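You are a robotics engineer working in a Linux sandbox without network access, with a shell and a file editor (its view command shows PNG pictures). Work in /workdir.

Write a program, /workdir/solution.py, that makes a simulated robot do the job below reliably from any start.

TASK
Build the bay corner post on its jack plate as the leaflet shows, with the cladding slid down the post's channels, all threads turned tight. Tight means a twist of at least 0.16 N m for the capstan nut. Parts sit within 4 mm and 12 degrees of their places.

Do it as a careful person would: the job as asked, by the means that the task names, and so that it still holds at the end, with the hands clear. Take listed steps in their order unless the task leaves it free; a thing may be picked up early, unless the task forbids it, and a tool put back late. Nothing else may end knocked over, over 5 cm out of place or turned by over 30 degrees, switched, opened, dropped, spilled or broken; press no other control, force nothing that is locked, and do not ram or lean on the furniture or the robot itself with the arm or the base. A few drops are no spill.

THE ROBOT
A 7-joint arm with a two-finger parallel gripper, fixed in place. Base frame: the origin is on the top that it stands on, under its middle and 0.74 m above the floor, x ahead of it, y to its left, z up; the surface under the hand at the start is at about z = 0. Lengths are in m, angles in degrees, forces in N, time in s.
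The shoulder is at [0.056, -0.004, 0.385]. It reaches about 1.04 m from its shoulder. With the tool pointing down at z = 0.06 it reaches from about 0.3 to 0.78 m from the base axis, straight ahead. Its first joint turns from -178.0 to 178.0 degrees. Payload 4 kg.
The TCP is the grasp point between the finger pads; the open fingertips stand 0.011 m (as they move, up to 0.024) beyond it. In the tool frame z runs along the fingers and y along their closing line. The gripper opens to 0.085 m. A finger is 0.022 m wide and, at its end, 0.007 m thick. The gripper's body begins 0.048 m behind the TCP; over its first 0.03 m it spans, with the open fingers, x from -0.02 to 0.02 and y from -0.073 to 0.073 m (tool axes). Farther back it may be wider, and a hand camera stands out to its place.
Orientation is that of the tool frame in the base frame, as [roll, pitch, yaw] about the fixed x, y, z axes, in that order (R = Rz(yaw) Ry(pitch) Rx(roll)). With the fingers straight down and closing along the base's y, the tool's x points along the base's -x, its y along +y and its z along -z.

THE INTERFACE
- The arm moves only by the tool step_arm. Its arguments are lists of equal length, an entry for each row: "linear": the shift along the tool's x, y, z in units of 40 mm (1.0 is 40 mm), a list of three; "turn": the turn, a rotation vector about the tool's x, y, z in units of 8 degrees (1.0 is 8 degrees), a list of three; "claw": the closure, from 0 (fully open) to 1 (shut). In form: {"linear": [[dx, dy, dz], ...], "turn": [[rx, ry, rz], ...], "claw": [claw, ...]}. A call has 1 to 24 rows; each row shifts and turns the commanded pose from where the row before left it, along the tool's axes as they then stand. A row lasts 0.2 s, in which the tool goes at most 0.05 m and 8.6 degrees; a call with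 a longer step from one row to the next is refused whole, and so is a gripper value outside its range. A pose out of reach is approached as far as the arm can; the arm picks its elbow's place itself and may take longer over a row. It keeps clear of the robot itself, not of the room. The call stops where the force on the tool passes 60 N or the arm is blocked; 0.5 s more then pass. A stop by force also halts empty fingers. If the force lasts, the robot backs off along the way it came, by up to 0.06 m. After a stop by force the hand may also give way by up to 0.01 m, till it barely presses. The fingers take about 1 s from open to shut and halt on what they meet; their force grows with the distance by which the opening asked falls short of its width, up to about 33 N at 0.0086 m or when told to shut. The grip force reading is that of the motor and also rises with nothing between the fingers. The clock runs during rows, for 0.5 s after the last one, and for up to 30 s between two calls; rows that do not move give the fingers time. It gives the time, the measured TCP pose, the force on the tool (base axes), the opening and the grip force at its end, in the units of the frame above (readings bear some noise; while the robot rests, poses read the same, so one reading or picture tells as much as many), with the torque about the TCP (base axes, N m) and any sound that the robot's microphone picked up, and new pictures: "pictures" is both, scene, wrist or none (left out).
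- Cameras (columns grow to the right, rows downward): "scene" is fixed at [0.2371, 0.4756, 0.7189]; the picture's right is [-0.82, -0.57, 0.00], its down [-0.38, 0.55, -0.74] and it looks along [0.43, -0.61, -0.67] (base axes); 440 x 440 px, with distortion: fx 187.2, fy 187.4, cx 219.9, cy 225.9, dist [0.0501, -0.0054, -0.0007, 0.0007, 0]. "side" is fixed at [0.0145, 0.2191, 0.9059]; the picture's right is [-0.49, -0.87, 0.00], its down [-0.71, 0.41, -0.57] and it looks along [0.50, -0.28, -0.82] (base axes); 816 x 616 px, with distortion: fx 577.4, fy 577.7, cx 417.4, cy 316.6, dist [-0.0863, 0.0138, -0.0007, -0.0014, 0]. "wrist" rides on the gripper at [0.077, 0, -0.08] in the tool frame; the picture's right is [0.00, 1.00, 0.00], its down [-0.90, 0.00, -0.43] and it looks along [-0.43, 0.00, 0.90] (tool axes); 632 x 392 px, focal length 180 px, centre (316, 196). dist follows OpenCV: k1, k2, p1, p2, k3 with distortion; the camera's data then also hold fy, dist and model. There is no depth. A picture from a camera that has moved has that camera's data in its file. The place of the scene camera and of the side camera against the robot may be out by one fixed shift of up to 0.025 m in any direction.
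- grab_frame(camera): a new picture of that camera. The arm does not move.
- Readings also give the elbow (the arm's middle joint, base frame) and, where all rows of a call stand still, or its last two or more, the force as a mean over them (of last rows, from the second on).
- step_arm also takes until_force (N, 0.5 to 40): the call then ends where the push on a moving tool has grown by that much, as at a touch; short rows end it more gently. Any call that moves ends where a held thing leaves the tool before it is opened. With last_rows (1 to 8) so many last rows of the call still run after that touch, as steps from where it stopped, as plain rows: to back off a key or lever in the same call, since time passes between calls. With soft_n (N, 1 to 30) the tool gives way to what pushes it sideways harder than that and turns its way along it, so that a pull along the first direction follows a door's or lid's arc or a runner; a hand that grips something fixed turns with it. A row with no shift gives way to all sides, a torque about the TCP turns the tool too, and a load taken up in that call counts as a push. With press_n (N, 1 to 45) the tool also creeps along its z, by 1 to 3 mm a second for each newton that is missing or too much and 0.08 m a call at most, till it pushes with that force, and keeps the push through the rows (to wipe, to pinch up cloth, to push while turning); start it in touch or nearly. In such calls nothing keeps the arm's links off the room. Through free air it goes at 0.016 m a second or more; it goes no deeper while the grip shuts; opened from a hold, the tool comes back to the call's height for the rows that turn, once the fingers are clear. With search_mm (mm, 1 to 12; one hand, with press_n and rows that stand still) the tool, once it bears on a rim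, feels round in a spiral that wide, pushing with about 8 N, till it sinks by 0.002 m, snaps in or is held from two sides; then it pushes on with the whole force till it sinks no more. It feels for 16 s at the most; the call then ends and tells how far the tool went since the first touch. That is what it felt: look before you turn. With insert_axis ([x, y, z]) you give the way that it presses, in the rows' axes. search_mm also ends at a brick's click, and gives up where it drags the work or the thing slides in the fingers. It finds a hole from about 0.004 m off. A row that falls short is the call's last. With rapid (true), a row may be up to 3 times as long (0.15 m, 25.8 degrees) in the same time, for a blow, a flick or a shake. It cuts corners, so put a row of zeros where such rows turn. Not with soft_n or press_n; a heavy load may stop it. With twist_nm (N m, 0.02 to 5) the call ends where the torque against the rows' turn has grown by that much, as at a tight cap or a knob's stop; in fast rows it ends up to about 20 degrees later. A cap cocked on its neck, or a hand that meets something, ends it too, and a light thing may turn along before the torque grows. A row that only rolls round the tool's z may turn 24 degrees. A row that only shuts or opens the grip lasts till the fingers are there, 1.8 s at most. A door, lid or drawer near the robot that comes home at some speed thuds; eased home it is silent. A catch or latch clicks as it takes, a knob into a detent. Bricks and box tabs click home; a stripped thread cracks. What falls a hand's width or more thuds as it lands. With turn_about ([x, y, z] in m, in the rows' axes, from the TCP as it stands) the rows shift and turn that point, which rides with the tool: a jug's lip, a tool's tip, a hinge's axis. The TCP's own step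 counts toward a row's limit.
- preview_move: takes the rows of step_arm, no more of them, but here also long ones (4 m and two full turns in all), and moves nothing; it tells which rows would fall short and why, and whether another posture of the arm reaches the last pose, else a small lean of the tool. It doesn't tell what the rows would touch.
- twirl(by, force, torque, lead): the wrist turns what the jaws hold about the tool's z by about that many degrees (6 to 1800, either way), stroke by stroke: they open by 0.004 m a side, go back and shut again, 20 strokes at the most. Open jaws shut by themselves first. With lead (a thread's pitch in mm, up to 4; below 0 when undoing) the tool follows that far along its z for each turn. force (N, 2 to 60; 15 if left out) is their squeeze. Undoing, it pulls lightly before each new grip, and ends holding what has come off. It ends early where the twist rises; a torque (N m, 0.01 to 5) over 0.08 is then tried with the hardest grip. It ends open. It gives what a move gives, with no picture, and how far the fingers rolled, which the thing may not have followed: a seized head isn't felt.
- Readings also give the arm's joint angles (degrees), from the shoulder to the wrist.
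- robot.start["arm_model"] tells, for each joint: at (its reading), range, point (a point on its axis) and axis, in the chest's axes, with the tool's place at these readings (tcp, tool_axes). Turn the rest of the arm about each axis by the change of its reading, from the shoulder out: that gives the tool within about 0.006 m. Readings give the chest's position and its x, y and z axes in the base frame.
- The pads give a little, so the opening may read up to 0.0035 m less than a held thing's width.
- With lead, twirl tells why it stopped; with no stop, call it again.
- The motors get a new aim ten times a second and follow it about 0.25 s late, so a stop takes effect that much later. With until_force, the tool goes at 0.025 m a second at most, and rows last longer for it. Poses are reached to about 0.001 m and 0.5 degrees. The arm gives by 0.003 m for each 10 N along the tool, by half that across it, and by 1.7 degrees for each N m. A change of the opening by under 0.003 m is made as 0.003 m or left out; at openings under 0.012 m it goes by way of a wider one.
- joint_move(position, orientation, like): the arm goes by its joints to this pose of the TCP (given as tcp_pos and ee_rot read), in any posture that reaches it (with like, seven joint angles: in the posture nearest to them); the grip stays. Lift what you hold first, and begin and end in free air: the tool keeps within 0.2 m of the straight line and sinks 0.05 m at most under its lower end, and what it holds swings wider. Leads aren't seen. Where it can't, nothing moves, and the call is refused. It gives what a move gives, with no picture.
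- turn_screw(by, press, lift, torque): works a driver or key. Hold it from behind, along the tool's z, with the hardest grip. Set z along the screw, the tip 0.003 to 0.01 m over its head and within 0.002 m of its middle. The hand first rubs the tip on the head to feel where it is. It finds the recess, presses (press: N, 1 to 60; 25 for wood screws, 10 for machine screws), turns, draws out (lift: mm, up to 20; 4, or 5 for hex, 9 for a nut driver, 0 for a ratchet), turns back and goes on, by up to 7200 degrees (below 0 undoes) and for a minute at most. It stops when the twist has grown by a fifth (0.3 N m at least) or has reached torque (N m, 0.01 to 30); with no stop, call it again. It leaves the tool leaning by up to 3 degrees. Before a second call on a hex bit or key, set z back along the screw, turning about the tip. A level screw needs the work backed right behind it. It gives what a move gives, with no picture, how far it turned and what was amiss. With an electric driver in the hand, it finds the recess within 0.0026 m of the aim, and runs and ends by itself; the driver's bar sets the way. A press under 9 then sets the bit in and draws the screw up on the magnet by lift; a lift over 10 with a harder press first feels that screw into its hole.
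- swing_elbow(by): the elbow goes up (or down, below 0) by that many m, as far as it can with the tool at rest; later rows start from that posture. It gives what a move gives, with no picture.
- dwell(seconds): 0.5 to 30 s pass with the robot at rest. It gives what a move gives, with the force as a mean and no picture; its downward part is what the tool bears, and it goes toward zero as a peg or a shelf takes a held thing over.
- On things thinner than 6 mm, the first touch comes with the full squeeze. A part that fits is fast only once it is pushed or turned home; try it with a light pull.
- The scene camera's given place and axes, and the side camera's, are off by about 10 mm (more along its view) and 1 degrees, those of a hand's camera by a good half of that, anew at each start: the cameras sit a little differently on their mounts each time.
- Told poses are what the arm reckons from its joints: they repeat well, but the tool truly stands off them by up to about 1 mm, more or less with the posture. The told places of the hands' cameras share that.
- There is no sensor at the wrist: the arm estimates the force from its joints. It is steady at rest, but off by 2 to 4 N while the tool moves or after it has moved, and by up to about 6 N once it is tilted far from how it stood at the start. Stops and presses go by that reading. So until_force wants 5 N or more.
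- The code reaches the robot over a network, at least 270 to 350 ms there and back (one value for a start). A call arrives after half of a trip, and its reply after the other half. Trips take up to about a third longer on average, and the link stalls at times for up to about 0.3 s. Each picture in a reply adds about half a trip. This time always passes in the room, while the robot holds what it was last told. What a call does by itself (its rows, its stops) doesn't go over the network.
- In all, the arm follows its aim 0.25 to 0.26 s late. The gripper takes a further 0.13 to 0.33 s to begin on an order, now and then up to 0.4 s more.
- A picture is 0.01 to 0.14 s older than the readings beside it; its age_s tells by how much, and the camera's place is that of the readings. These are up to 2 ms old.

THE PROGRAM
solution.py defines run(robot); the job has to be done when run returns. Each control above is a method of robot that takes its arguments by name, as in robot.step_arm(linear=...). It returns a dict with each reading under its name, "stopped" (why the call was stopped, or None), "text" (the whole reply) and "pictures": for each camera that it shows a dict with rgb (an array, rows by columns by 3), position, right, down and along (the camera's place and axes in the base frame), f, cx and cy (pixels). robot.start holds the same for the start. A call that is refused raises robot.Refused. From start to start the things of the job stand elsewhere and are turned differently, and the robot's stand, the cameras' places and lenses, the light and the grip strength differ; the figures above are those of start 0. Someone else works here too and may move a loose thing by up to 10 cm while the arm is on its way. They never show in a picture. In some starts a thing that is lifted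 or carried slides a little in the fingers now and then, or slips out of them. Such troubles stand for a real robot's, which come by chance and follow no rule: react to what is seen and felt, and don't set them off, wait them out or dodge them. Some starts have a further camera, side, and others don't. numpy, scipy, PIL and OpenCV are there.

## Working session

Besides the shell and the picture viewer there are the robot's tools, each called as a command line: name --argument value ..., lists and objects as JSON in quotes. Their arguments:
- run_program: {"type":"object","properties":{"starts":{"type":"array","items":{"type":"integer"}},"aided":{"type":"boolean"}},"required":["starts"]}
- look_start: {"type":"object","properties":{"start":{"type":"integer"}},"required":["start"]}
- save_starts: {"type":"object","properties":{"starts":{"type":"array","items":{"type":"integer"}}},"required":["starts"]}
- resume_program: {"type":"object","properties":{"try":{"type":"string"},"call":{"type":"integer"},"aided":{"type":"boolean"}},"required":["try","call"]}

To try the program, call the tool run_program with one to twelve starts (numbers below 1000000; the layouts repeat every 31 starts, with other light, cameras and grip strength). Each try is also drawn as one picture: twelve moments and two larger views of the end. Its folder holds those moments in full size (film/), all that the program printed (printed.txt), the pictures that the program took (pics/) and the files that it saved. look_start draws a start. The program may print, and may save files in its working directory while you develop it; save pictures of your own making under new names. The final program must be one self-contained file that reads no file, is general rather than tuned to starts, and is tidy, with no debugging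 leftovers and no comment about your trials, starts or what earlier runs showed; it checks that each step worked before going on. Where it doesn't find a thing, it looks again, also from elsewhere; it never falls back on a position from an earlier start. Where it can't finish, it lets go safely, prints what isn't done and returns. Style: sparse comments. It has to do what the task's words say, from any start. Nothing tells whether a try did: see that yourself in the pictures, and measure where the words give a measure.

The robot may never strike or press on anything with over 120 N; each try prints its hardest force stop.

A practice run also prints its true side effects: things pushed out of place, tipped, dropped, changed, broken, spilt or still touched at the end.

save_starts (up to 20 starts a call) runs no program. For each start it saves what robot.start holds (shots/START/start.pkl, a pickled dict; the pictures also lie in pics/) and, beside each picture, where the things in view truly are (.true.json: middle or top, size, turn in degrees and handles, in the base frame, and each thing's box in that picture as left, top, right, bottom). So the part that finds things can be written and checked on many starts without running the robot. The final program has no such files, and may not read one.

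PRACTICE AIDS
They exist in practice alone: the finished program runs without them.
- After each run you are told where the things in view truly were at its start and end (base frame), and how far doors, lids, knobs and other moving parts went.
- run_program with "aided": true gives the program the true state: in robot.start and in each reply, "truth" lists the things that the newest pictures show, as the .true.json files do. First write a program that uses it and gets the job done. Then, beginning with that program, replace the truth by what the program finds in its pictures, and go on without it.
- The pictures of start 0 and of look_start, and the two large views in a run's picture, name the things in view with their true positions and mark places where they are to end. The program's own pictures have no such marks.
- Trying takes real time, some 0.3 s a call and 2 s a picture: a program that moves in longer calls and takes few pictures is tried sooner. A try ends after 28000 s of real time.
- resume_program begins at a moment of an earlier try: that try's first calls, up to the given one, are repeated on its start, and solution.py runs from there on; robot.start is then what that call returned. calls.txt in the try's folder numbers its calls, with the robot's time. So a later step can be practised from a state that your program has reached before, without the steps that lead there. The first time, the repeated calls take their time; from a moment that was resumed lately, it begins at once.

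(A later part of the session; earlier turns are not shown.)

```bash
cd /workdir; cat > dev/ov2.py <<'E'
import pickle,json,glob,numpy as np,cv2,os
rows={}
for s in range(40):
    d=pickle.load(open(f'shots/{s}/start.pkl','rb'))
    th={}
    for f in glob.glob(f'shots/{s}/pics/*.true.json'):
        for t in json.load(open(f))['things']:
            th[(t['name'],tuple(t['centre']))]=t
    print(s,d['tcp_pos'],' '.join('%s(%.2f,%.2f|%.2f)'%(t['name'].split()[-1][:4],*t['centre'][:2],np.hypot(*t['centre'][:2])) for k,t in sorted(th.items())), set((t['tilt']) for t in th.values()), list(d['pictures']))
    for k,t in th.items(): rows.setdefault(t['name'],set()).add(tuple(t['size']))
print(rows)
for cam in ['side','scene','wrist']:
  for part in range(4):
    ims=[]
    for s in range(part*9,part*9+9):
        p=f'shots/{s}/pics/000_{cam}.png'
        im=cv2.imread(p) if os.path.exists(p) else np.zeros((616,816,3),np.uint8)
        cv2.putText(im,str(s),(5,30),0,1,(0,0,255),2)
        ims.append(im)
    M=np.vstack([np.hstack(ims[i*3:i*3+3]) for i in range(3)])
    cv2.imwrite(f'dev/m_{cam}{part}.jpg',M)
E
python3 dev/ov2.py
```

```text
0 [0.376, -0.3487, 0.2899] nut(0.38,-0.21|0.44) cove(0.22,0.18|0.29) post(0.42,0.18|0.46) adap(0.58,0.06|0.59) adap(0.67,-0.43|0.80) plat(0.50,-0.06|0.51) foot(0.39,0.07|0.39) head(0.63,-0.28|0.69) wash(0.58,-0.14|0.60) {0} ['scene', 'wrist', 'side']
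1 [0.3463, 0.2829, 0.2861] nut(0.52,0.43|0.67) cove(0.25,0.12|0.28) post(0.38,0.09|0.39) adap(0.53,0.26|0.59) adap(0.56,0.64|0.84) plat(0.42,0.22|0.47) leaf(0.23,0.50|0.55) foot(0.39,0.35|0.52) head(0.67,0.32|0.74) wash(0.57,0.36|0.68) {0} ['scene', 'wrist', 'side']
2 [0.5385, -0.0759, 0.3234] nut(0.89,-0.17|0.91) cove(0.33,0.23|0.41) post(0.44,0.21|0.49) adap(0.47,-0.19|0.51) adap(0.55,0.11|0.56) plat(0.50,-0.06|0.51) leaf(0.73,0.15|0.74) foot(0.36,0.06|0.37) head(0.70,-0.32|0.76) wash(0.60,-0.11|0.61) {0} ['scene', 'wrist', 'side']
3 [0.3324, 0.2607, 0.267] nut(0.17,-0.09|0.20) cove(0.12,0.42|0.44) post(0.37,0.59|0.70) adap(0.45,-0.13|0.47) adap(0.45,0.08|0.46) plat(0.31,0.20|0.37) leaf(0.62,0.22|0.66) foot(0.38,0.34|0.51) head(0.33,-0.13|0.35) wash(0.38,0.07|0.39) {0} ['scene', 'wrist', 'side']
4 [0.5374, -0.0822, 0.2914] nut(0.59,0.20|0.62) cove(0.70,0.13|0.72) post(0.76,0.23|0.79) adap(0.46,-0.04|0.46) adap(0.54,-0.13|0.56) plat(0.54,0.10|0.55) leaf(0.80,-0.11|0.80) foot(0.62,-0.04|0.62) head(0.30,-0.04|0.30) wash(0.44,0.23|0.50) {0} ['scene', 'wrist', 'side']
5 [0.5235, 0.1474, 0.2683] nut(0.81,-0.15|0.83) cove(0.58,0.03|0.58) post(0.44,0.22|0.49) adap(0.63,-0.20|0.66) adap(0.73,-0.07|0.74) plat(0.50,-0.06|0.51) leaf(0.77,0.11|0.77) foot(0.39,-0.13|0.41) head(0.63,-0.39|0.74) wash(0.59,-0.14|0.61) {0} ['scene', 'wrist', 'side']
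6 [0.5066, 0.1863, 0.2549] nut(0.50,0.12|0.52) cove(0.84,0.40|0.93) post(0.69,0.21|0.73) adap(0.48,-0.13|0.50) adap(0.49,0.02|0.49) plat(0.54,0.24|0.59) leaf(0.78,0.03|0.78) foot(0.72,0.49|0.87) head(0.38,0.03|0.38) wash(0.61,0.15|0.63) {0} ['scene', 'wrist', 'side']
7 [0.3871, -0.3014, 0.306] nut(0.75,0.09|0.75) cove(0.47,0.26|0.53) post(0.76,0.38|0.85) adap(0.40,-0.17|0.43) adap(0.44,0.05|0.44) foot(0.65,0.20|0.68) head(0.49,-0.05|0.49) wash(0.55,-0.13|0.56) {0} ['scene', 'wrist', 'side']
8 [0.5063, 0.1986, 0.3217] nut(0.40,0.19|0.44) cove(0.69,0.47|0.83) post(0.58,0.30|0.65) adap(0.39,-0.04|0.40) adap(0.57,-0.06|0.57) plat(0.54,0.17|0.56) leaf(0.76,-0.09|0.76) foot(0.48,0.02|0.48) head(0.23,-0.20|0.30) wash(0.36,-0.12|0.38) {0} ['scene', 'wrist', 'side']
9 [0.4594, -0.1866, 0.3419] nut(0.39,-0.02|0.39) cove(0.64,0.39|0.75) post(0.89,0.28|0.93) adap(0.38,0.09|0.39) adap(0.51,0.07|0.51) foot(0.68,0.07|0.69) head(0.37,-0.14|0.39) wash(0.54,-0.09|0.55) {0} ['scene', 'wrist', 'side']
10 [0.3591, -0.2529, 0.3147] nut(0.48,-0.07|0.49) cove(0.34,0.11|0.35) post(0.31,0.34|0.46) adap(0.53,0.03|0.53) adap(0.65,0.02|0.65) plat(0.43,0.01|0.43) foot(0.51,0.16|0.53) head(0.75,-0.22|0.78) wash(0.62,-0.06|0.62) {0} ['scene', 'wrist', 'side']
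11 [0.4855, -0.2438, 0.3466] nut(0.45,0.11|0.46) cove(0.72,0.15|0.74) post(0.85,0.24|0.88) adap(0.64,0.02|0.64) adap(0.73,0.05|0.73) leaf(0.78,-0.11|0.79) foot(0.69,0.27|0.74) head(0.34,-0.01|0.34) wash(0.43,-0.07|0.44) {0} ['scene', 'wrist', 'side']
12 [0.4049, 0.3624, 0.3221] nut(0.51,0.27|0.57) cove(0.16,0.19|0.25) post(0.06,0.32|0.33) adap(0.52,0.15|0.54) adap(0.71,0.46|0.84) plat(0.40,0.21|0.45) leaf(0.37,0.54|0.65) foot(0.39,0.35|0.52) head(0.72,0.27|0.77) wash(0.70,0.01|0.70) {0} ['scene', 'wrist', 'side']
13 [0.4689, -0.276, 0.3476] nut(0.52,0.08|0.52) cove(0.38,0.31|0.49) post(0.05,0.34|0.34) adap(0.33,0.06|0.33) adap(0.47,0.14|0.48) foot(0.23,0.27|0.36) head(0.49,-0.12|0.50) wash(0.66,-0.15|0.68) {0} ['scene', 'wrist', 'side']
14 [0.2486, -0.419, 0.3458] nut(0.45,-0.27|0.53) cove(0.68,-0.13|0.69) post(0.52,-0.09|0.53) adap(0.70,-0.24|0.74) adap(0.79,-0.34|0.86) foot(0.40,-0.12|0.42) head(0.49,-0.42|0.64) wash(0.66,-0.31|0.73) {0} ['scene', 'wrist', 'side']
15 [0.4607, -0.2827, 0.3465] nut(0.21,-0.04|0.22) cove(0.34,0.42|0.54) post(0.30,0.54|0.62) adap(0.32,0.07|0.33) adap(0.53,-0.12|0.55) foot(0.47,0.09|0.48) head(0.32,-0.21|0.38) wash(0.39,-0.03|0.39) {0} ['scene', 'wrist', 'side']
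16 [0.4205, -0.3021, 0.2467] nut(0.62,0.11|0.63) cove(0.69,0.00|0.69) post(0.73,0.11|0.74) adap(0.44,-0.25|0.50) adap(0.50,-0.12|0.52) plat(0.50,0.06|0.51) leaf(0.72,-0.21|0.75) foot(0.49,0.29|0.57) head(0.33,-0.02|0.33) wash(0.57,0.15|0.59) {0} ['scene', 'wrist', 'side']
17 [0.4778, -0.148, 0.318] nut(0.47,0.04|0.47) cove(0.70,0.03|0.70) post(0.78,0.10|0.78) adap(0.55,-0.12|0.56) adap(0.58,0.05|0.58) foot(0.88,0.30|0.93) head(0.27,-0.17|0.32) wash(0.41,0.08|0.42) {0} ['scene', 'wrist', 'side']
18 [0.4081, 0.3589, 0.2733] nut(0.18,0.06|0.19) cove(0.23,0.51|0.56) post(0.26,0.66|0.71) adap(0.40,0.21|0.45) adap(0.45,-0.13|0.47) plat(0.31,0.20|0.37) leaf(0.67,0.17|0.69) foot(0.37,0.38|0.53) head(0.33,-0.17|0.37) wash(0.51,0.17|0.54) {0} ['scene', 'wrist', 'side']
19 [0.3392, 0.2846, 0.2935] nut(0.89,0.34|0.95) cove(0.32,0.29|0.43) post(0.19,0.50|0.54) adap(0.48,0.37|0.60) adap(0.63,0.30|0.70) plat(0.45,0.26|0.52) leaf(0.53,0.58|0.78) foot(0.18,0.17|0.25) head(0.70,0.12|0.71) wash(0.50,0.17|0.52) {0} ['scene', 'wrist', 'side']
20 [0.513, 0.0743, 0.3237] nut(0.50,0.11|0.52) cove(0.57,0.17|0.60) post(0.60,0.47|0.77) adap(0.28,0.34|0.44) adap(0.44,0.20|0.48) plat(0.50,0.28|0.57) leaf(0.80,0.12|0.80) foot(0.71,0.40|0.82) head(0.30,-0.13|0.33) wash(0.26,0.19|0.32) {0} ['scene', 'wrist', 'side']
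21 [0.3499, -0.255, 0.3328] nut(0.43,-0.15|0.45) cove(0.66,0.06|0.66) post(0.71,0.22|0.74) adap(0.23,-0.20|0.31) adap(0.44,0.04|0.44) foot(0.71,0.37|0.80) head(0.32,-0.05|0.32) wash(0.50,-0.05|0.50) {0} ['scene', 'wrist', 'side']
22 [0.4844, 0.2476, 0.3111] nut(0.46,0.16|0.49) cove(0.18,0.25|0.31) post(0.19,0.42|0.46) adap(0.54,0.46|0.71) adap(0.65,0.29|0.71) plat(0.50,0.31|0.59) foot(0.35,0.34|0.48) head(0.64,0.49|0.81) wash(0.57,0.10|0.58) {0} ['scene', 'wrist', 'side']
23 [0.5412, -0.0497, 0.313] nut(0.48,0.29|0.56) cove(0.21,0.21|0.30) post(0.40,0.05|0.40) adap(0.41,0.35|0.54) adap(0.64,0.49|0.81) plat(0.42,0.22|0.47) foot(0.30,0.14|0.33) head(0.58,0.39|0.70) wash(0.36,0.30|0.47) {0} ['scene', 'wrist', 'side']
24 [0.2475, 0.387, 0.3313] nut(0.29,0.15|0.32) cove(0.44,0.53|0.69) post(0.31,0.44|0.54) adap(0.41,0.00|0.41) adap(0.43,0.38|0.58) plat(0.31,0.30|0.43) foot(0.19,0.28|0.34) head(0.36,-0.17|0.40) wash(0.40,0.09|0.40) {0} ['scene', 'wrist', 'side']
25 [0.4089, 0.1945, 0.3179] nut(0.51,-0.23|0.56) cove(0.68,0.08|0.68) post(0.75,0.24|0.79) adap(0.34,-0.09|0.35) adap(0.58,-0.07|0.58) plat(0.50,0.06|0.51) foot(0.64,0.20|0.67) head(0.28,-0.16|0.33) wash(0.66,-0.02|0.66) {0} ['scene', 'wrist', 'side']
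26 [0.1162, 0.4677, 0.3033] nut(0.52,0.34|0.62) cove(0.34,0.46|0.57) post(0.36,0.18|0.41) adap(0.59,0.23|0.63) adap(0.66,0.33|0.74) plat(0.40,0.31|0.51) leaf(0.42,0.64|0.76) foot(0.13,0.32|0.34) head(0.80,0.35|0.87) wash(0.46,0.47|0.66) {0} ['scene', 'wrist', 'side']
27 [0.2611, 0.4764, 0.3148] nut(0.30,0.11|0.32) cove(0.19,0.16|0.25) post(0.32,0.01|0.32) adap(0.51,0.51|0.72) adap(0.62,0.22|0.66) plat(0.35,0.22|0.41) leaf(0.17,0.51|0.53) foot(0.23,0.28|0.36) head(0.60,0.60|0.85) wash(0.43,0.30|0.52) {0} ['scene', 'wrist', 'side']
28 [0.5425, -0.1138, 0.3016] nut(0.51,0.36|0.63) cove(0.16,0.43|0.46) post(0.11,0.31|0.33) adap(0.60,0.38|0.71) adap(0.72,0.49|0.87) foot(0.39,0.47|0.61) head(0.72,0.26|0.77) wash(0.44,0.20|0.49) {0} ['scene', 'wrist', 'side']
29 [0.4075, -0.2922, 0.3464] nut(0.62,-0.14|0.63) cove(0.46,0.16|0.49) post(0.30,0.24|0.39) adap(0.60,0.05|0.60) adap(0.72,-0.04|0.72) foot(0.18,0.12|0.21) head(0.50,-0.08|0.50) wash(0.65,-0.23|0.69) {0} ['scene', 'wrist', 'side']
30 [0.1014, 0.517, 0.2926] nut(0.33,0.48|0.59) cove(-0.02,0.27|0.27) post(0.16,0.42|0.46) adap(0.53,0.30|0.61) adap(0.57,0.42|0.71) plat(0.30,0.31|0.43) leaf(0.20,0.66|0.68) foot(0.13,0.31|0.33) head(0.74,0.30|0.80) wash(0.47,0.37|0.59) {0} ['scene', 'wrist', 'side']
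31 [0.4909, -0.2331, 0.3466] nut(0.38,-0.21|0.44) cove(0.22,0.18|0.29) post(0.42,0.18|0.46) adap(0.58,0.06|0.59) adap(0.67,-0.43|0.80) plat(0.50,-0.06|0.51) foot(0.39,0.07|0.39) head(0.63,-0.28|0.69) wash(0.58,-0.14|0.60) {0} ['scene', 'wrist', 'side']
32 [0.4493, 0.3637, 0.2376] nut(0.52,0.43|0.67) cove(0.25,0.12|0.28) post(0.38,0.09|0.39) adap(0.53,0.26|0.59) adap(0.56,0.64|0.84) plat(0.42,0.22|0.47) leaf(0.23,0.50|0.55) foot(0.39,0.35|0.52) head(0.67,0.32|0.74) wash(0.57,0.36|0.68) {0} ['scene', 'wrist', 'side']
33 [0.4772, 0.1973, 0.2609] nut(0.89,-0.17|0.91) cove(0.33,0.23|0.41) post(0.44,0.21|0.49) adap(0.47,-0.19|0.51) adap(0.55,0.11|0.56) plat(0.50,-0.06|0.51) leaf(0.73,0.15|0.74) foot(0.36,0.06|0.37) head(0.70,-0.32|0.77) wash(0.60,-0.11|0.61) {0} ['scene', 'wrist', 'side']
34 [0.5089, -0.2256, 0.3241] nut(0.17,-0.09|0.20) cove(0.12,0.42|0.44) post(0.37,0.59|0.70) adap(0.45,-0.13|0.47) adap(0.45,0.08|0.46) foot(0.38,0.34|0.51) head(0.33,-0.13|0.35) wash(0.38,0.07|0.39) {0} ['scene', 'wrist', 'side']
35 [0.4786, 0.2578, 0.3399] nut(0.59,0.20|0.62) cove(0.70,0.13|0.72) post(0.76,0.23|0.79) adap(0.46,-0.04|0.46) adap(0.54,-0.13|0.55) plat(0.54,0.10|0.55) foot(0.62,-0.04|0.62) head(0.30,-0.04|0.30) wash(0.44,0.23|0.50) {0} ['scene', 'wrist', 'side']
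36 [0.283, -0.3127, 0.2626] nut(0.81,-0.15|0.83) cove(0.58,0.03|0.58) post(0.44,0.22|0.49) adap(0.63,-0.20|0.66) adap(0.73,-0.07|0.74) plat(0.50,-0.06|0.51) foot(0.39,-0.13|0.41) head(0.63,-0.39|0.74) wash(0.59,-0.14|0.61) {0} ['scene', 'wrist', 'side']
37 [0.4648, -0.2813, 0.3466] nut(0.50,0.12|0.52) cove(0.84,0.40|0.93) post(0.69,0.21|0.73) adap(0.48,-0.13|0.50) adap(0.49,0.02|0.49) foot(0.72,0.49|0.87) head(0.38,0.03|0.38) wash(0.61,0.15|0.63) {0} ['scene', 'wrist', 'side']
38 [0.4827, 0.148, 0.2608] nut(0.75,0.09|0.75) cove(0.47,0.26|0.53) post(0.76,0.38|0.85) adap(0.40,-0.17|0.43) adap(0.44,0.05|0.44) plat(0.54,0.10|0.55) leaf(0.79,-0.10|0.80) foot(0.65,0.20|0.68) head(0.49,-0.05|0.49) wash(0.55,-0.13|0.56) {0} ['scene', 'wrist', 'side']
39 [0.3645, 0.4038, 0.319] nut(0.40,0.19|0.44) cove(0.69,0.47|0.83) post(0.58,0.31|0.65) adap(0.39,-0.04|0.40) adap(0.57,-0.06|0.57) plat(0.54,0.17|0.56) foot(0.48,0.02|0.48) head(0.23,-0.20|0.30) wash(0.36,-0.12|0.38) {0} ['scene', 'wrist', 'side']
{'thrust washer': {(0.036, 0.036, 0.008)}, 'post foot': {(0.08, 0.08, 0.03)}, 'corner post': {(0.054, 0.054, 0.11)}, 'frame adaptor': {(0.022, 0.054, 0.11)}, 'corner cover': {(0.065, 0.065, 0.11)}, 'post head': {(0.08, 0.08, 0.04)}, 'capstan nut': {(0.044, 0.044, 0.018)}, 'jack plate': {(0.1, 0.1, 0.059)}, 'leaflet': {(0.42, 0.193, 0.265)}}
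```

View /workdir/dev/m_side0.jpg

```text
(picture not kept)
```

```bash
cd /workdir; cat > dev/base.py <<'E'
import numpy as np, pickle, time
from scipy.spatial.transform import Rotation as Rot

def Rz(a):
    a=np.radians(a); c,s=np.cos(a),np.sin(a)
    return np.array([[c,-s,0],[s,c,0],[0,0,1.]])
DOWN=np.diag([-1.,1,-1])
def down(yaw,tilt=0):
    return Rz(yaw)@Rot.from_euler('y',-tilt,degrees=True).as_matrix()@DOWN
class Arm:
    def __init__(s,robot):
        s.r=robot; s.claw=0.; s.log=[]; s.take(robot.start)
    def take(s,o):
        s.o=o; s.p=np.array(o['tcp_pos'],float); s.R=Rot.from_euler('xyz',o['ee_rot'],degrees=True).as_matrix()
        s.log.append(o)
        return o
    def show(s,tag=''):
        o=s.o
        print(tag,'t',o['time'],'p',o['tcp_pos'],'r',o['ee_rot'],'F',o['wrist_force'],'T',o['wrist_torque'],'gap',o['finger_gap'],o['grasp_force'],'q',o['joint angles'],'STOP' if o['stopped'] else '',o['stopped'] or '')
    def go(s,p,R=None,step=0.04,ang=8,pictures='none',**kw):
        R=s.R if R is None else R
        p=np.array(p,float); p0,R0=s.p,s.R
        rv=Rot.from_matrix(R0.T@R).as_rotvec()
        n=int(max(1,np.ceil(np.linalg.norm(p-p0)/step),np.ceil(np.degrees(np.linalg.norm(rv))/ang)))
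        lin=[];tr=[]
        for i in range(n):
            Ri=R0@Rot.from_rotvec(rv*i/n).as_matrix()
            lin.append((Ri.T@(p-p0)/n/0.04).tolist()); tr.append((np.degrees(rv)/n/8).tolist())
        for i in range(0,n,24):
            k=dict(kw)
            if i+24>=n and pictures!='none': k['pictures']=pictures
            s.take(s.r.step_arm(linear=lin[i:i+24],turn=tr[i:i+24],claw=[s.claw]*len(lin[i:i+24]),**k))
            if s.o['stopped']: break
        return s.o
    def grip(s,c,n=1,**kw):
        s.claw=c
        return s.take(s.r.step_arm(linear=[[0,0,0]]*n,turn=[[0,0,0]]*n,claw=[c]*n,**kw))
    def pic(s,cam='wrist'):
        o=s.r.grab_frame(camera=cam); s.log.append(o); return o
    def save(s,name='log.pkl'):
        pickle.dump(s.log,open(name,'wb'))
E
cat > dev/e1.py <<'E'
def run(robot):
    a=Arm(robot)
    print(robot.start['truth'])
    a.go([0.38,0.22,0.35],down(0,30),pictures='both'); a.show(); print(a.o['text'])
    for y in (0.22,0.08,0.36):
        for x,z in ((0.53,0.24),(0.50,0.16)):
            a.go([x,y,z],down(0,30)); a.show()
            o=a.pic(); print(o['text'] if y==0.22 else '')
        a.go([0.5,y,0.24],down(0,30))
    a.save()
E
cat dev/base.py dev/e1.py > solution.py; python3 - <<'E'
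import json,glob
for s in (3,18,24):
  for f in glob.glob(f'/workdir/shots/{s}/pics/*.true.json'):
    for t in json.load(open(f))['things']:
        if t['name']=='leaflet': print(s,t)
E
```

```text
3 {'name': 'leaflet', 'centre': [0.625, 0.22, 0.133], 'size': [0.42, 0.193, 0.265], 'yaw': -88.0, 'tilt': 0, 'foot_top_z': [0.0, 0.265], 'box': [161, 235, 410, 392]}
3 {'name': 'leaflet', 'centre': [0.625, 0.22, 0.133], 'size': [0.42, 0.193, 0.265], 'yaw': -88.0, 'tilt': 0, 'foot_top_z': [0.0, 0.265], 'box': [165, 123, 391, 408]}
3 {'name': 'leaflet', 'centre': [0.625, 0.22, 0.133], 'size': [0.42, 0.193, 0.265], 'yaw': -88.0, 'tilt': 0, 'foot_top_z': [0.0, 0.265], 'box': [316, 210, 415, 341]}
18 {'name': 'leaflet', 'centre': [0.666, 0.169, 0.133], 'size': [0.42, 0.193, 0.265], 'yaw': -88.0, 'tilt': 0, 'foot_top_z': [0.0, 0.265], 'box': [59, 225, 335, 392]}
18 {'name': 'leaflet', 'centre': [0.666, 0.169, 0.133], 'size': [0.42, 0.193, 0.265], 'yaw': -88.0, 'tilt': 0, 'foot_top_z': [0.0, 0.265], 'box': [198, 103, 464, 344]}
18 {'name': 'leaflet', 'centre': [0.666, 0.169, 0.133], 'size': [0.42, 0.193, 0.265], 'yaw': -88.0, 'tilt': 0, 'foot_top_z': [0.0, 0.265], 'box': [121, 44, 251, 193]}
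```

run_program --starts '[3]' --aided true

```text
start 3: the program ran to its end; ended at 22 s after 16 calls; force stops 0; side effects: none; picture: runs/004_start3/film.png
truly, at the start (base frame, m): thrust washer middle [0.38, 0.066, 0.004], turned -4.0 degrees; post foot middle [0.381, 0.335, 0.015], turned 79.0 degrees; corner post middle [0.374, 0.594, 0.055], turned -83.0 degrees; frame adaptor middle [0.453, 0.081, 0.055], turned -93.0 degrees; frame adaptor middle [0.447, -0.129, 0.055], turned -121.0 degrees; corner cover middle [0.125, 0.424, 0.055], turned -79.0 degrees; post head middle [0.327, -0.127, 0.02], turned 92.0 degrees; capstan nut middle [0.175, -0.092, 0.009], turned 28.0 degrees; jack plate middle [0.31, 0.2, 0.03], turned -90.0 degrees; leaflet middle [0.625, 0.22, 0.133], turned -88.0 degrees
truly, at the end (base frame, m): thrust washer middle [0.38, 0.066, 0.004], turned -4.0 degrees; post foot middle [0.381, 0.335, 0.015], turned 79.0 degrees; corner post middle [0.374, 0.594, 0.055], turned -83.0 degrees; frame adaptor middle [0.453, 0.081, 0.055], turned -93.0 degrees; frame adaptor middle [0.447, -0.129, 0.055], turned -121.0 degrees; corner cover middle [0.125, 0.424, 0.055], turned -79.0 degrees; post head middle [0.327, -0.127, 0.02], turned 92.0 degrees; capstan nut middle [0.175, -0.092, 0.009], turned 28.0 degrees; leaflet middle [0.625, 0.22, 0.133], turned -88.0 degrees; jack plate middle [0.31, 0.2, 0.03], turned -90.0 degrees
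.081, 0.055], 'size': [0.022, 0.054, 0.11], 'yaw': -93.0, 'tilt': 0, 'foot_top_z': [0.0, 0.11]}, {'name': 'frame adaptor', 'centre': [0.447, -0.129, 0.055], 'size': [0.022, 0.054, 0.11], 'yaw': -121.0, 'tilt': 0, 'foot_top_z': [0.0, 0.11]}, {'name': 'corner cover', 'centre': [0.125, 0.424, 0.055], 'size': [0.065, 0.065, 0.11], 'yaw': -79.0, 'tilt': 0, 'foot_top_z': [0.0, 0.11]}, {'name': 'post head', 'centre': [0.327, -0.127, 0.02], 'size': [0.08, 0.08, 0.04], 'yaw': 92.0, 'tilt': 0, 'foot_top_z': [0.0, 0.04]}, {'name': 'capstan nut', 'centre': [0.175, -0.092, 0.009], 'size': [0.044, 0.044, 0.018], 'yaw': 28.0, 'tilt': 0, 'foot_top_z': [0.0, 0.018]}, {'name': 'jack plate', 'centre': [0.31, 0.2, 0.03], 'size': [0.1, 0.1, 0.059], 'yaw': -90.0, 'tilt': 0, 'foot_top_z': [0.0, 0.059]}, {'name': 'leaflet', 'centre': [0.625, 0.22, 0.133], 'size': [0.42, 0.193, 0.265], 'yaw': -88.0, 'tilt': 0, 'foot_top_z': [0.0, 0.265]}]
 t 1.6 p [0.3804, 0.2194, 0.3501] r [179.8, 29.8, 179.9] F [1.7, -1.2, -0.6] T [0.07, 0.17, 0.03] gap 0.0852 0.1 q [48.6, 3.1, -4.0, 123.3, 37.5, 40.7, 101.2]  
time: 1.6
tcp_pos: [0.3804, 0.2194, 0.3501]
ee_rot: [179.8, 29.8, 179.9]
wrist_force: [1.7, -1.2, -0.6]
wrist_torque: [0.07, 0.17, 0.03]
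finger_gap: 0.0852
grasp_force: 0.1
joint angles: [48.6, 3.1, -4.0, 123.3, 37.5, 40.7, 101.2]
elbow: [0.0789, 0.0128, 0.805]
joints allow a turn about the tool's z of: [270.0, -70.0]
chest position: [-0.0, -0.0001, 0.3848]
chest axes: [[1.0, 0.0, 0.0], [0.0, 1.0, 0.0], [0.0, 0.0, 1.0]]
 t 4.0 p [0.5304, 0.2203, 0.2401] r [-179.7, 30.3, 180.0] F [0.9, -1.6, 0.2] T [0.23, -0.1, -0.08] gap 0.0852 0.1 q [39.0, 27.5, 5.4, 115.3, 51.2, 18.7, 98.8]  
taken
 t 5.9 p [0.4995, 0.2197, 0.1607] r [179.8, 29.9, 179.7] F [-1.3, -2.5, -0.7] T [0.3, -0.31, 0.1] gap 0.0852 0.1 q [63.9, 40.9, 37.3, 124.1, 57.5, -6.1, 82.2]  
taken
 t 9.7 p [0.5294, 0.0795, 0.2402] r [179.9, 29.9, 179.9] F [-0.6, -1.3, -0.8] T [0.33, -0.28, -0.13] gap 0.0852 0.0 q [18.8, 21.9, 6.2, 126.0, 56.0, 5.3, 111.5]  

 t 11.8 p [0.5016, 0.08, 0.1603] r [180.0, 30.1, 179.9] F [0.9, -2.5, 0.2] T [0.35, 0.01, 0.01] gap 0.0852 0.0 q [45.7, 39.1, 41.9, 135.5, 43.8, -23.6, 116.6]  

 t 17.3 p [0.5295, 0.3597, 0.2395] r [-179.8, 29.9, -179.7] F [0.5, -1.8, -0.9] T [0.42, -0.18, 0.0] gap 0.0852 0.1 q [52.5, 36.3, 6.0, 97.1, 37.0, 31.5, 102.6]  

 t 20.1 p [0.4994, 0.3603, 0.1604] r [179.8, 30.3, 180.0] F [0.7, -2.6, 0.2] T [0.46, -0.04, 0.03] gap 0.0852 0.0 q [62.6, 43.7, 16.6, 104.5, 42.1, 18.1, 89.2]
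```

```bash
cd /workdir; ls runs/004_start3 runs/004_start3/pics; cat runs/004_start3/calls.txt | head -5; python3 - <<'E'
import cv2,glob,numpy as np
fs=sorted(glob.glob('runs/004_start3/pics/*wrist.png'))
print(fs)
ims=[cv2.imread(f) for f in fs[-6:]]
M=np.vstack([np.hstack(ims[i*2:i*2+2]) for i in range(3)])
cv2.imwrite('dev/v.png',cv2.resize(M,None,fx=1.5,fy=1.5,interpolation=cv2.INTER_CUBIC))
E
```

```text
runs/004_start3:
calls.txt
film
film.png
log.pkl
pics
printed.txt
solution.py

runs/004_start3/pics:
000_scene.json
000_scene.png
000_side.json
000_side.png
000_wrist.json
000_wrist.png
001_scene.json
001_scene.png
001_wrist.json
001_wrist.png
003_wrist.json
003_wrist.png
005_wrist.json
005_wrist.png
009_wrist.json
009_wrist.png
011_wrist.json
011_wrist.png
015_wrist.json
015_wrist.png
018_wrist.json
018_wrist.png
1 1.6 s step_arm
2 4.0 s step_arm
3 4.3 s grab_frame
4 5.9 s step_arm
5 6.3 s grab_frame
['runs/004_start3/pics/000_wrist.png', 'runs/004_start3/pics/001_wrist.png', 'runs/004_start3/pics/003_wrist.png', 'runs/004_start3/pics/005_wrist.png', 'runs/004_start3/pics/009_wrist.png', 'runs/004_start3/pics/011_wrist.png', 'runs/004_start3/pics/015_wrist.png', 'runs/004_start3/pics/018_wrist.png']
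```

View /workdir/dev/v.png

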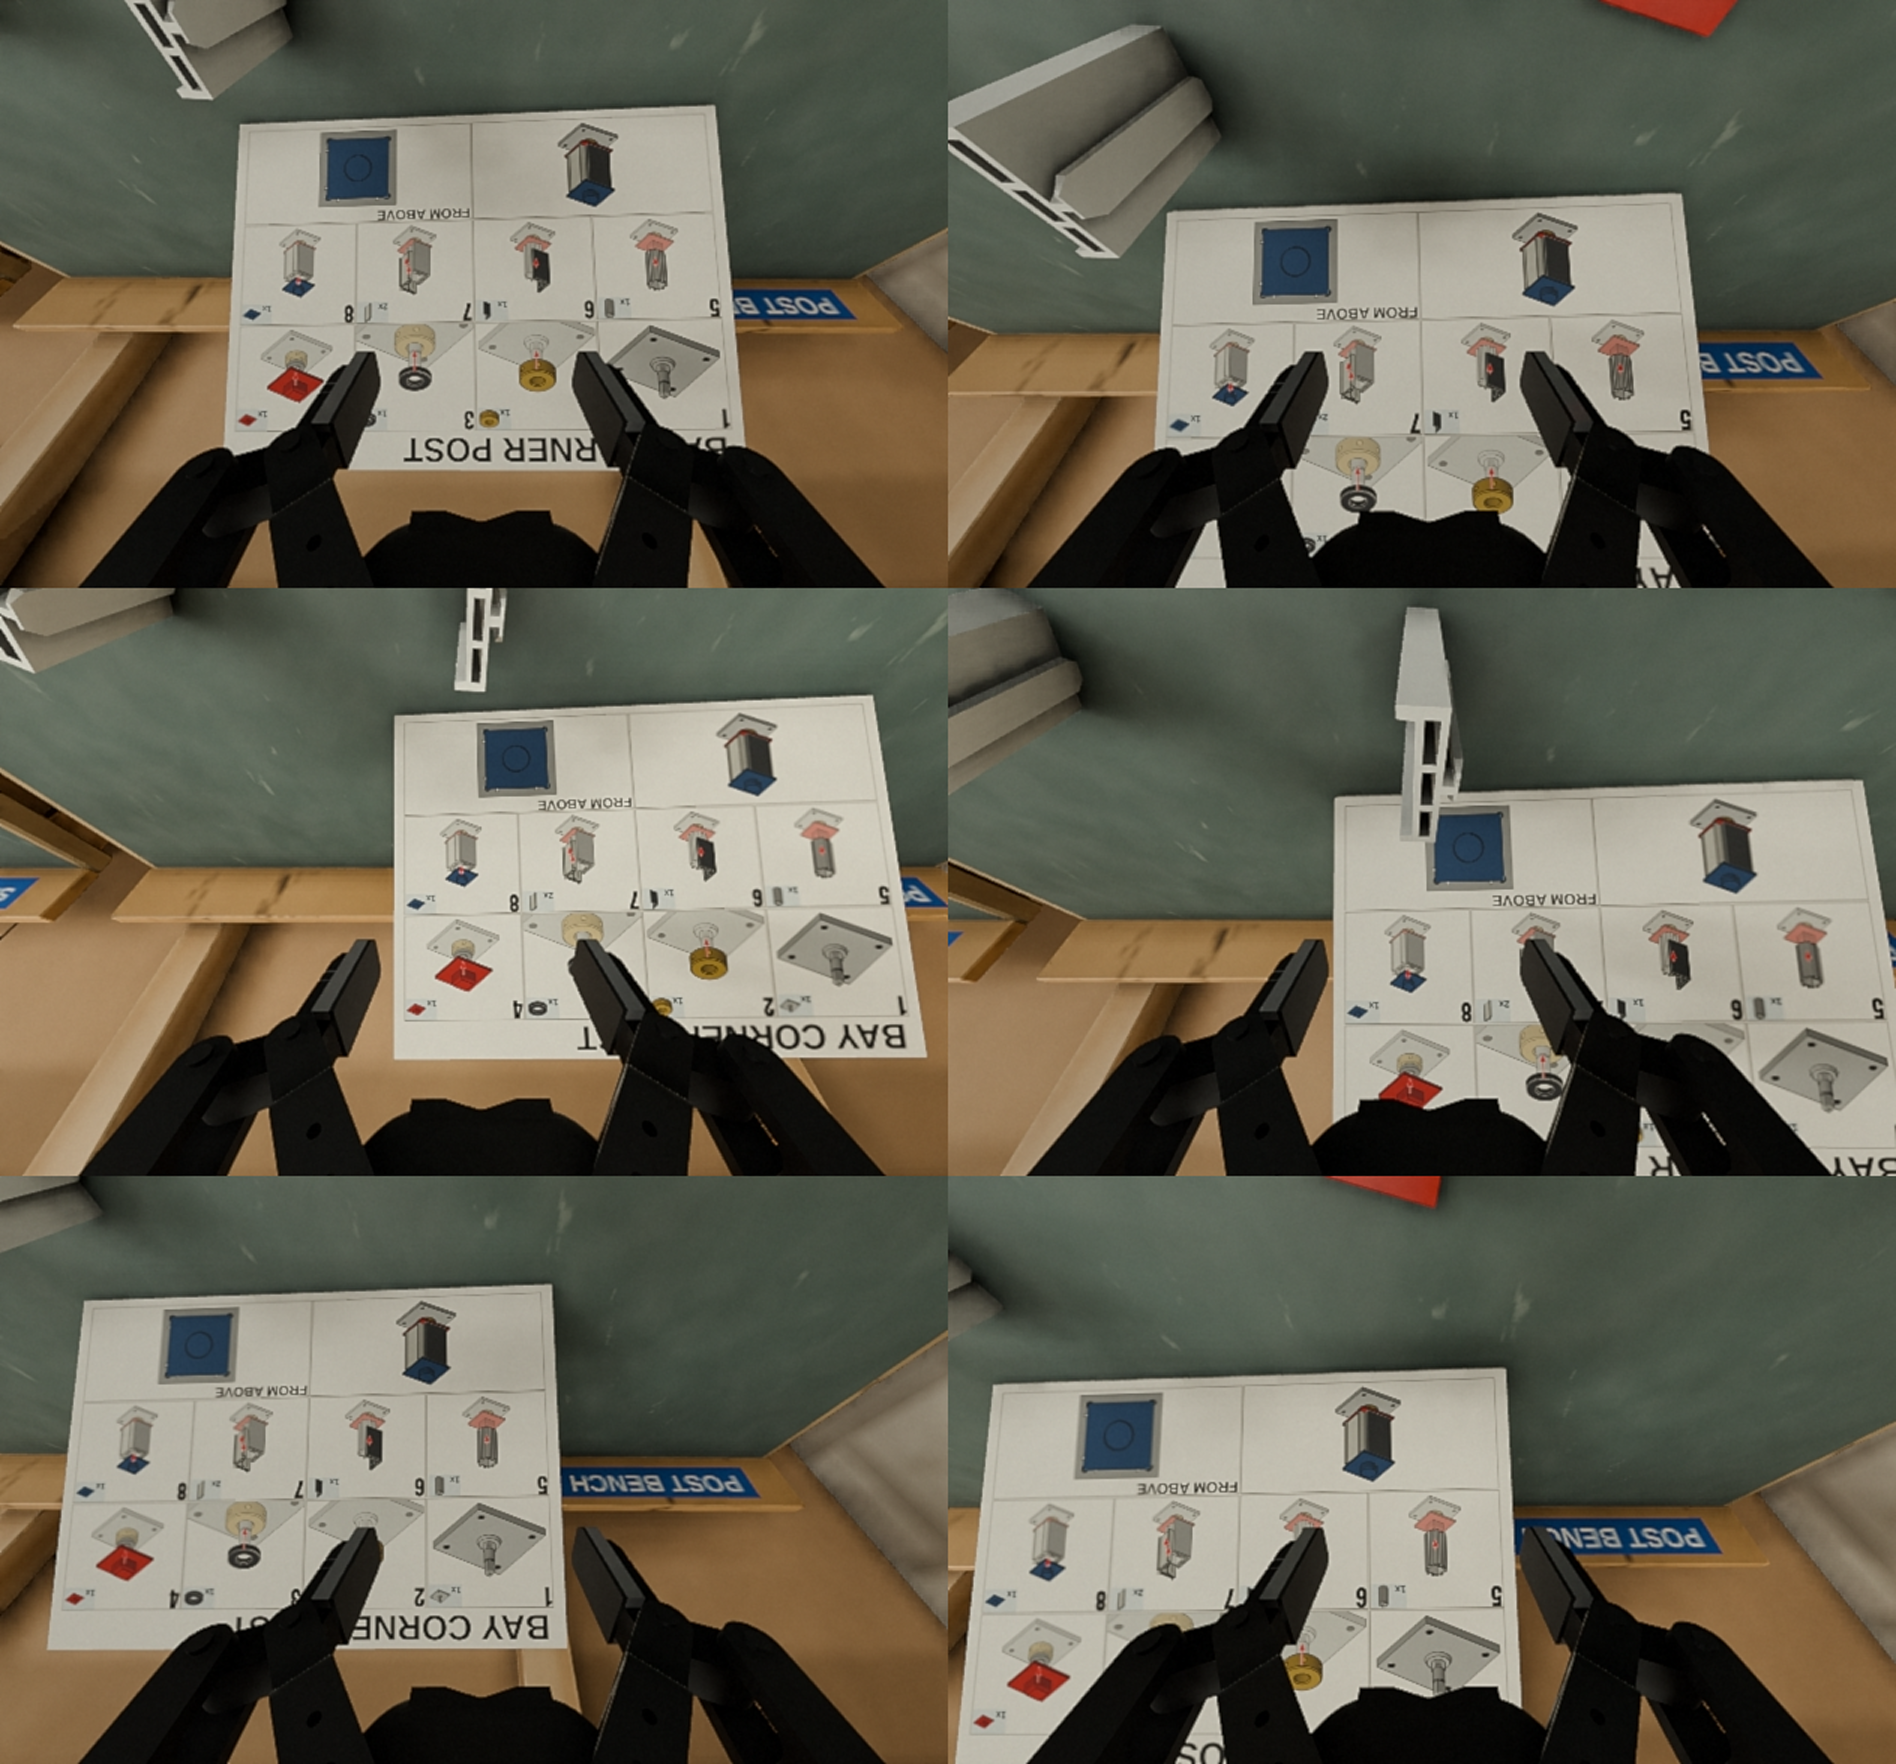

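```bash
cd /workdir; cat > dev/geo.py <<'E'
import numpy as np, json, cv2, pickle
def cam(f):
    c=json.load(open(f.replace('.png','.json'))); 
    for k in ('position','right','down','along'): c[k]=np.array(c[k])
    c['rgb']=cv2.imread(f)[...,::-1]; return c
def ray(c,u,v):
    d=c['along']+c['right']*(u-c['cx'])/c['f']+c['down']*(v-c['cy'])/c['f']; return d/np.linalg.norm(d)
def tri(obs):
    A=np.zeros((3,3));b=np.zeros(3)
    for c,u,v in obs:
        d=ray(c,u,v);M=np.eye(3)-np.outer(d,d);A+=M;b+=M@c['position']
    return np.linalg.solve(A,b)
def proj(c,P):
    d=np.asarray(P)-c['position']; z=d@c['along']
    return np.stack([c['cx']+c['f']*(d@c['right'])/z,c['cy']+c['f']*(d@c['down'])/z],-1)
E
python3 - <<'E'
import sys; sys.path.insert(0,'dev')
from geo import *
a=cam('runs/004_start3/pics/003_wrist.png');b=cam('runs/004_start3/pics/009_wrist.png');c=cam('runs/004_start3/pics/015_wrist.png')
k=1/1.5
print(tri([(a,240*k,125*k),(b,395*k,(715-588)*k),(c,85*k,(1300-1176)*k)]))
print(tri([(a,715*k,105*k),(b,872*k,(696-588)*k),(c,551*k,(1285-1176)*k)]))
print(tri([(b,394*k,(1058-588)*k),(c,47*k,(1649-1176)*k)]))
E
```

```text
[0.53847224 0.00742804 0.00643898]
[0.52485325 0.42671131 0.00423622]
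[0.68778745 0.01318671 0.2652243 ]
```

```bash
cd /workdir; cat > dev/e1.py <<'E'
def run(robot):
    a=Arm(robot)
    T={}
    for t in robot.start['truth']: T.setdefault(t['name'],t)
    n=np.array([-.866,0,.5]); u=np.array([.5,0,.866])
    a.go([0.45,0.22,0.3],down(0,15))
    for s,ys in ((0.275,(0.37,0.27,0.17,0.07)),(0.19,(0.07,0.17,0.27,0.37)),(0.10,(0.32,0.17))):
        for y in ys:
            p=np.array([0.532-(y-0.22)*0.033,y,0.005])+u*s+n*0.028
            a.go(p,down(0,18),pictures='wrist'); a.show('leaf')
    a.go([0.5,0.22,0.3],down(0,0))
    for name in ('jack plate','post foot','corner post','corner cover','frame adaptor','thrust washer','post head'):
        t=T[name]; c=np.array(t['centre']); top=t['foot_top_z'][1]
        a.go([a.p[0],a.p[1],0.22])
        az=np.degrees(np.arctan2(c[1],c[0]))
        a.go([c[0],c[1],0.22],down(az))
        for dy in (-60,0,60):
            R=down(az+dy)
            off=0.045 if top>0.1 else 0.03
            p=np.array([c[0],c[1],top+0.02])-R[:,0]*off
            if name=='thrust washer' and dy!=0: continue
            a.go([p[0],p[1],0.14],R)
            a.go(p,R,pictures='wrist'); a.show(name)
            a.go([p[0],p[1],0.14],R)
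    a.save()
E
cat dev/base.py dev/e1.py > solution.py
```

```text
(no output)
```

run_program --starts '[3]' --aided true

```text
start 3: the program ran to its end; ended at 153 s after 83 calls; force stops 0; side effects: none; picture: runs/005_start3/film.png
truly, at the start (base frame, m): thrust washer middle [0.38, 0.066, 0.004], turned -4.0 degrees; post foot middle [0.381, 0.335, 0.015], turned 79.0 degrees; corner post middle [0.374, 0.594, 0.055], turned -83.0 degrees; frame adaptor middle [0.453, 0.081, 0.055], turned -93.0 degrees; frame adaptor middle [0.447, -0.129, 0.055], turned -121.0 degrees; corner cover middle [0.125, 0.424, 0.055], turned -79.0 degrees; post head middle [0.327, -0.127, 0.02], turned 92.0 degrees; capstan nut middle [0.175, -0.092, 0.009], turned 28.0 degrees; jack plate middle [0.31, 0.2, 0.03], turned -90.0 degrees; leaflet middle [0.625, 0.22, 0.133], turned -88.0 degrees
truly, at the end (base frame, m): thrust washer middle [0.38, 0.066, 0.004], turned -4.0 degrees; post foot middle [0.381, 0.335, 0.015], turned 79.0 degrees; corner post middle [0.374, 0.594, 0.055], turned -83.0 degrees; frame adaptor middle [0.419, -0.074, 0.011], turned 176.0 degrees; frame adaptor middle [0.48, -0.125, 0.055], turned -162.0 degrees; corner cover middle [0.125, 0.424, 0.055], turned -79.0 degrees; post head middle [0.327, -0.13, 0.02], turned 101.0 degrees; capstan nut middle [0.175, -0.092, 0.009], turned 28.0 degrees; jack plate middle [0.31, 0.2, 0.03], turned -90.0 degrees; leaflet middle [0.625, 0.22, 0.133], turned -88.0 degrees
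q [19.7, 64.9, -45.1, 95.5, 60.4, 47.4, 128.6]  
post foot t 60.2 p [0.375, 0.3647, 0.0497] r [-179.9, -0.1, -78.5] F [1.2, -0.8, 0.8] T [0.23, 0.14, 0.03] gap 0.0852 0.0 q [11.7, 84.1, -75.6, 97.8, 86.1, 75.1, 173.2]  
corner post t 69.5 p [0.4189, 0.5929, 0.1304] r [-179.9, -0.1, 178.0] F [1.0, 0.5, 1.8] T [0.28, 0.09, 0.03] gap 0.0852 0.0 q [44.2, 83.8, -80.6, 36.5, 78.7, 89.6, 97.9]  
corner post t 74.8 p [0.3973, 0.6313, 0.1299] r [179.8, 0.0, -122.4] F [1.8, -1.6, -1.2] T [0.38, 0.1, -0.02] gap 0.0852 0.1 q [52.6, 84.9, -80.5, 23.6, 79.1, 90.8, 161.7]  
corner post t 79.0 p [0.3839, 0.6318, 0.1398] r [-179.7, 0.0, -104.8] F [0.5, -1.0, -0.6] T [0.47, 0.0, 0.0] gap 0.0852 0.0 q [52.3, 87.0, -95.8, 27.4, 94.1, 95.4, 175.5]  
corner cover t 87.9 p [0.1683, 0.4343, 0.1302] r [-180.0, 0.1, -166.1] F [-0.1, -1.2, 1.8] T [0.3, 0.06, 0.07] gap 0.0852 0.0 q [35.1, 81.2, -88.1, 104.4, 82.1, 86.0, 54.7]  
corner cover t 92.6 p [0.1371, 0.4674, 0.1299] r [-180.0, 0.0, -106.6] F [1.1, -1.0, 1.2] T [0.47, 0.05, 0.12] gap 0.0852 0.0 q [41.6, 84.2, -90.8, 98.9, 84.1, 89.9, 112.9]  
corner cover t 97.4 p [0.0944, 0.4559, 0.1294] r [-179.9, 0.1, -46.2] F [1.7, -1.3, -0.3] T [0.33, 0.15, 0.01] gap 0.0852 0.1 q [45.6, 86.2, -93.4, 102.5, 85.7, 92.4, 165.5]  
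frame adaptor t 109.3 p [0.4827, 0.0462, 0.1308] r [179.9, 0.2, 130.2] F [0.2, -0.2, -0.6] T [0.36, 0.01, 0.2] gap 0.0852 0.0 q [-36.0, 81.0, -88.6, 108.9, 82.1, 85.9, 57.6]  
frame adaptor t 114.4 p [0.4969, 0.0889, 0.1296] r [-179.9, 0.0, -170.1] F [0.7, -0.2, 0.8] T [0.19, 0.01, 0.12] gap 0.0852 0.0 q [-29.4, 84.1, -91.2, 104.7, 84.0, 89.7, 114.5]  
frame adaptor t 119.3 p [0.468, 0.1232, 0.1293] r [-179.8, -0.1, -109.9] F [-0.1, -1.9, 0.4] T [0.76, 0.08, 0.29] gap 0.0852 0.0 q [-25.0, 86.3, -94.1, 108.7, 85.4, 92.8, 166.1]  
thrust washer t 128.8 p [0.4107, 0.0707, 0.035] r [179.9, 0.2, -169.9] F [-0.9, -3.4, 18.8] T [0.58, -0.01, 0.16] gap 0.0872 1.3 q [-33.4, 89.2, -77.8, 122.2, 96.1, 79.1, 100.8]  
post head t 139.7 p [0.331, -0.1563, 0.06] r [-180.0, -0.2, 98.9] F [1.7, -1.3, -1.1] T [0.28, 0.01, 0.33] gap 0.0852 0.1 q [-75.6, 83.1, -76.9, 130.5, 93.1, 75.4, 44.4]  
post head t 146.1 p [0.3541, -0.1378, 0.0601] r [-179.8, 0.0, 158.8] F [1.8, -0.7, -0.7] T [0.2, 0.16, 0.21] gap 0.0852 0.0 q [-70.9, 87.4, -81.1, 128.4, 93.6, 81.6, 101.2]  
post head t 151.5 p [0.3499, -0.1079, 0.06] r [179.9, -0.2, -141.1] F [1.3, -1.2, 0.6] T [0.21, 0.02, 0.1] gap 0.0852 0.2 q [-66.8, 91.6, -84.7, 131.0, 94.5, 87.2, 154.5]
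```

```bash
cd /workdir; python3 - <<'E'
import sys; sys.path.insert(0,'dev')
from geo import *
import glob
fs=sorted(glob.glob('runs/005_start3/pics/*wrist.png'))
print(fs)
cs=[cam(f) for f in fs[1:11]]
O=np.array([0.52485,0.4267,0.0042]); ex=np.array([0.53847,0.0074,0.0064])-O; ex/=np.linalg.norm(ex)
eu=np.array([0.68779,0.01319,0.26522])-np.array([0.53847,0.0074,0.0064]); eu-=ex*(eu@ex); eu/=np.linalg.norm(eu)
k=5000
def cell(c,x0,x1,s0,s1):
    X,S=np.meshgrid(np.arange(x0,x1,1/k),np.arange(s1,s0,-1/k))
    uv=proj(c,O+X[...,None]*ex+S[...,None]*eu).astype(np.float32)
    return cv2.remap(np.ascontiguousarray(c['rgb'][...,::-1]),uv[...,0],uv[...,1],cv2.INTER_LANCZOS4)
W=0.105
r1=[cell(cs[i],i*W,i*W+W,0.17,0.27) for i in range(4)]
r2=[cell(cs[7-i],i*W,i*W+W,0.085,0.185) for i in range(4)]
r3=[cell(cs[8],0,0.21,0,0.1),cell(cs[9],0.21,0.42,0,0.1)]
rows=[np.hstack(r) for r in (r1,r2,r3)]
w=min(r.shape[1] for r in rows)
cv2.imwrite('dev/v.png',np.vstack([r[:,:w] for r in rows]))
E
```

```text
['runs/005_start3/pics/000_wrist.png', 'runs/005_start3/pics/002_wrist.png', 'runs/005_start3/pics/003_wrist.png', 'runs/005_start3/pics/005_wrist.png', 'runs/005_start3/pics/006_wrist.png', 'runs/005_start3/pics/007_wrist.png', 'runs/005_start3/pics/009_wrist.png', 'runs/005_start3/pics/010_wrist.png', 'runs/005_start3/pics/011_wrist.png', 'runs/005_start3/pics/012_wrist.png', 'runs/005_start3/pics/014_wrist.png', 'runs/005_start3/pics/020_wrist.png', 'runs/005_start3/pics/024_wrist.png', 'runs/005_start3/pics/028_wrist.png', 'runs/005_start3/pics/035_wrist.png', 'runs/005_start3/pics/039_wrist.png', 'runs/005_start3/pics/043_wrist.png', 'runs/005_start3/pics/049_wrist.png', 'runs/005_start3/pics/053_wrist.png', 'runs/005_start3/pics/056_wrist.png', 'runs/005_start3/pics/063_wrist.png',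 'runs/005_start3/pics/067_wrist.png', 'runs/005_start3/pics/070_wrist.png', 'runs/005_start3/pics/077_wrist.png', 'runs/005_start3/pics/081_wrist.png', 'runs/005_start3/pics/085_wrist.png', 'runs/005_start3/pics/091_wrist.png', 'runs/005_start3/pics/097_wrist.png', 'runs/005_start3/pics/101_wrist.png', 'runs/005_start3/pics/105_wrist.png']
```

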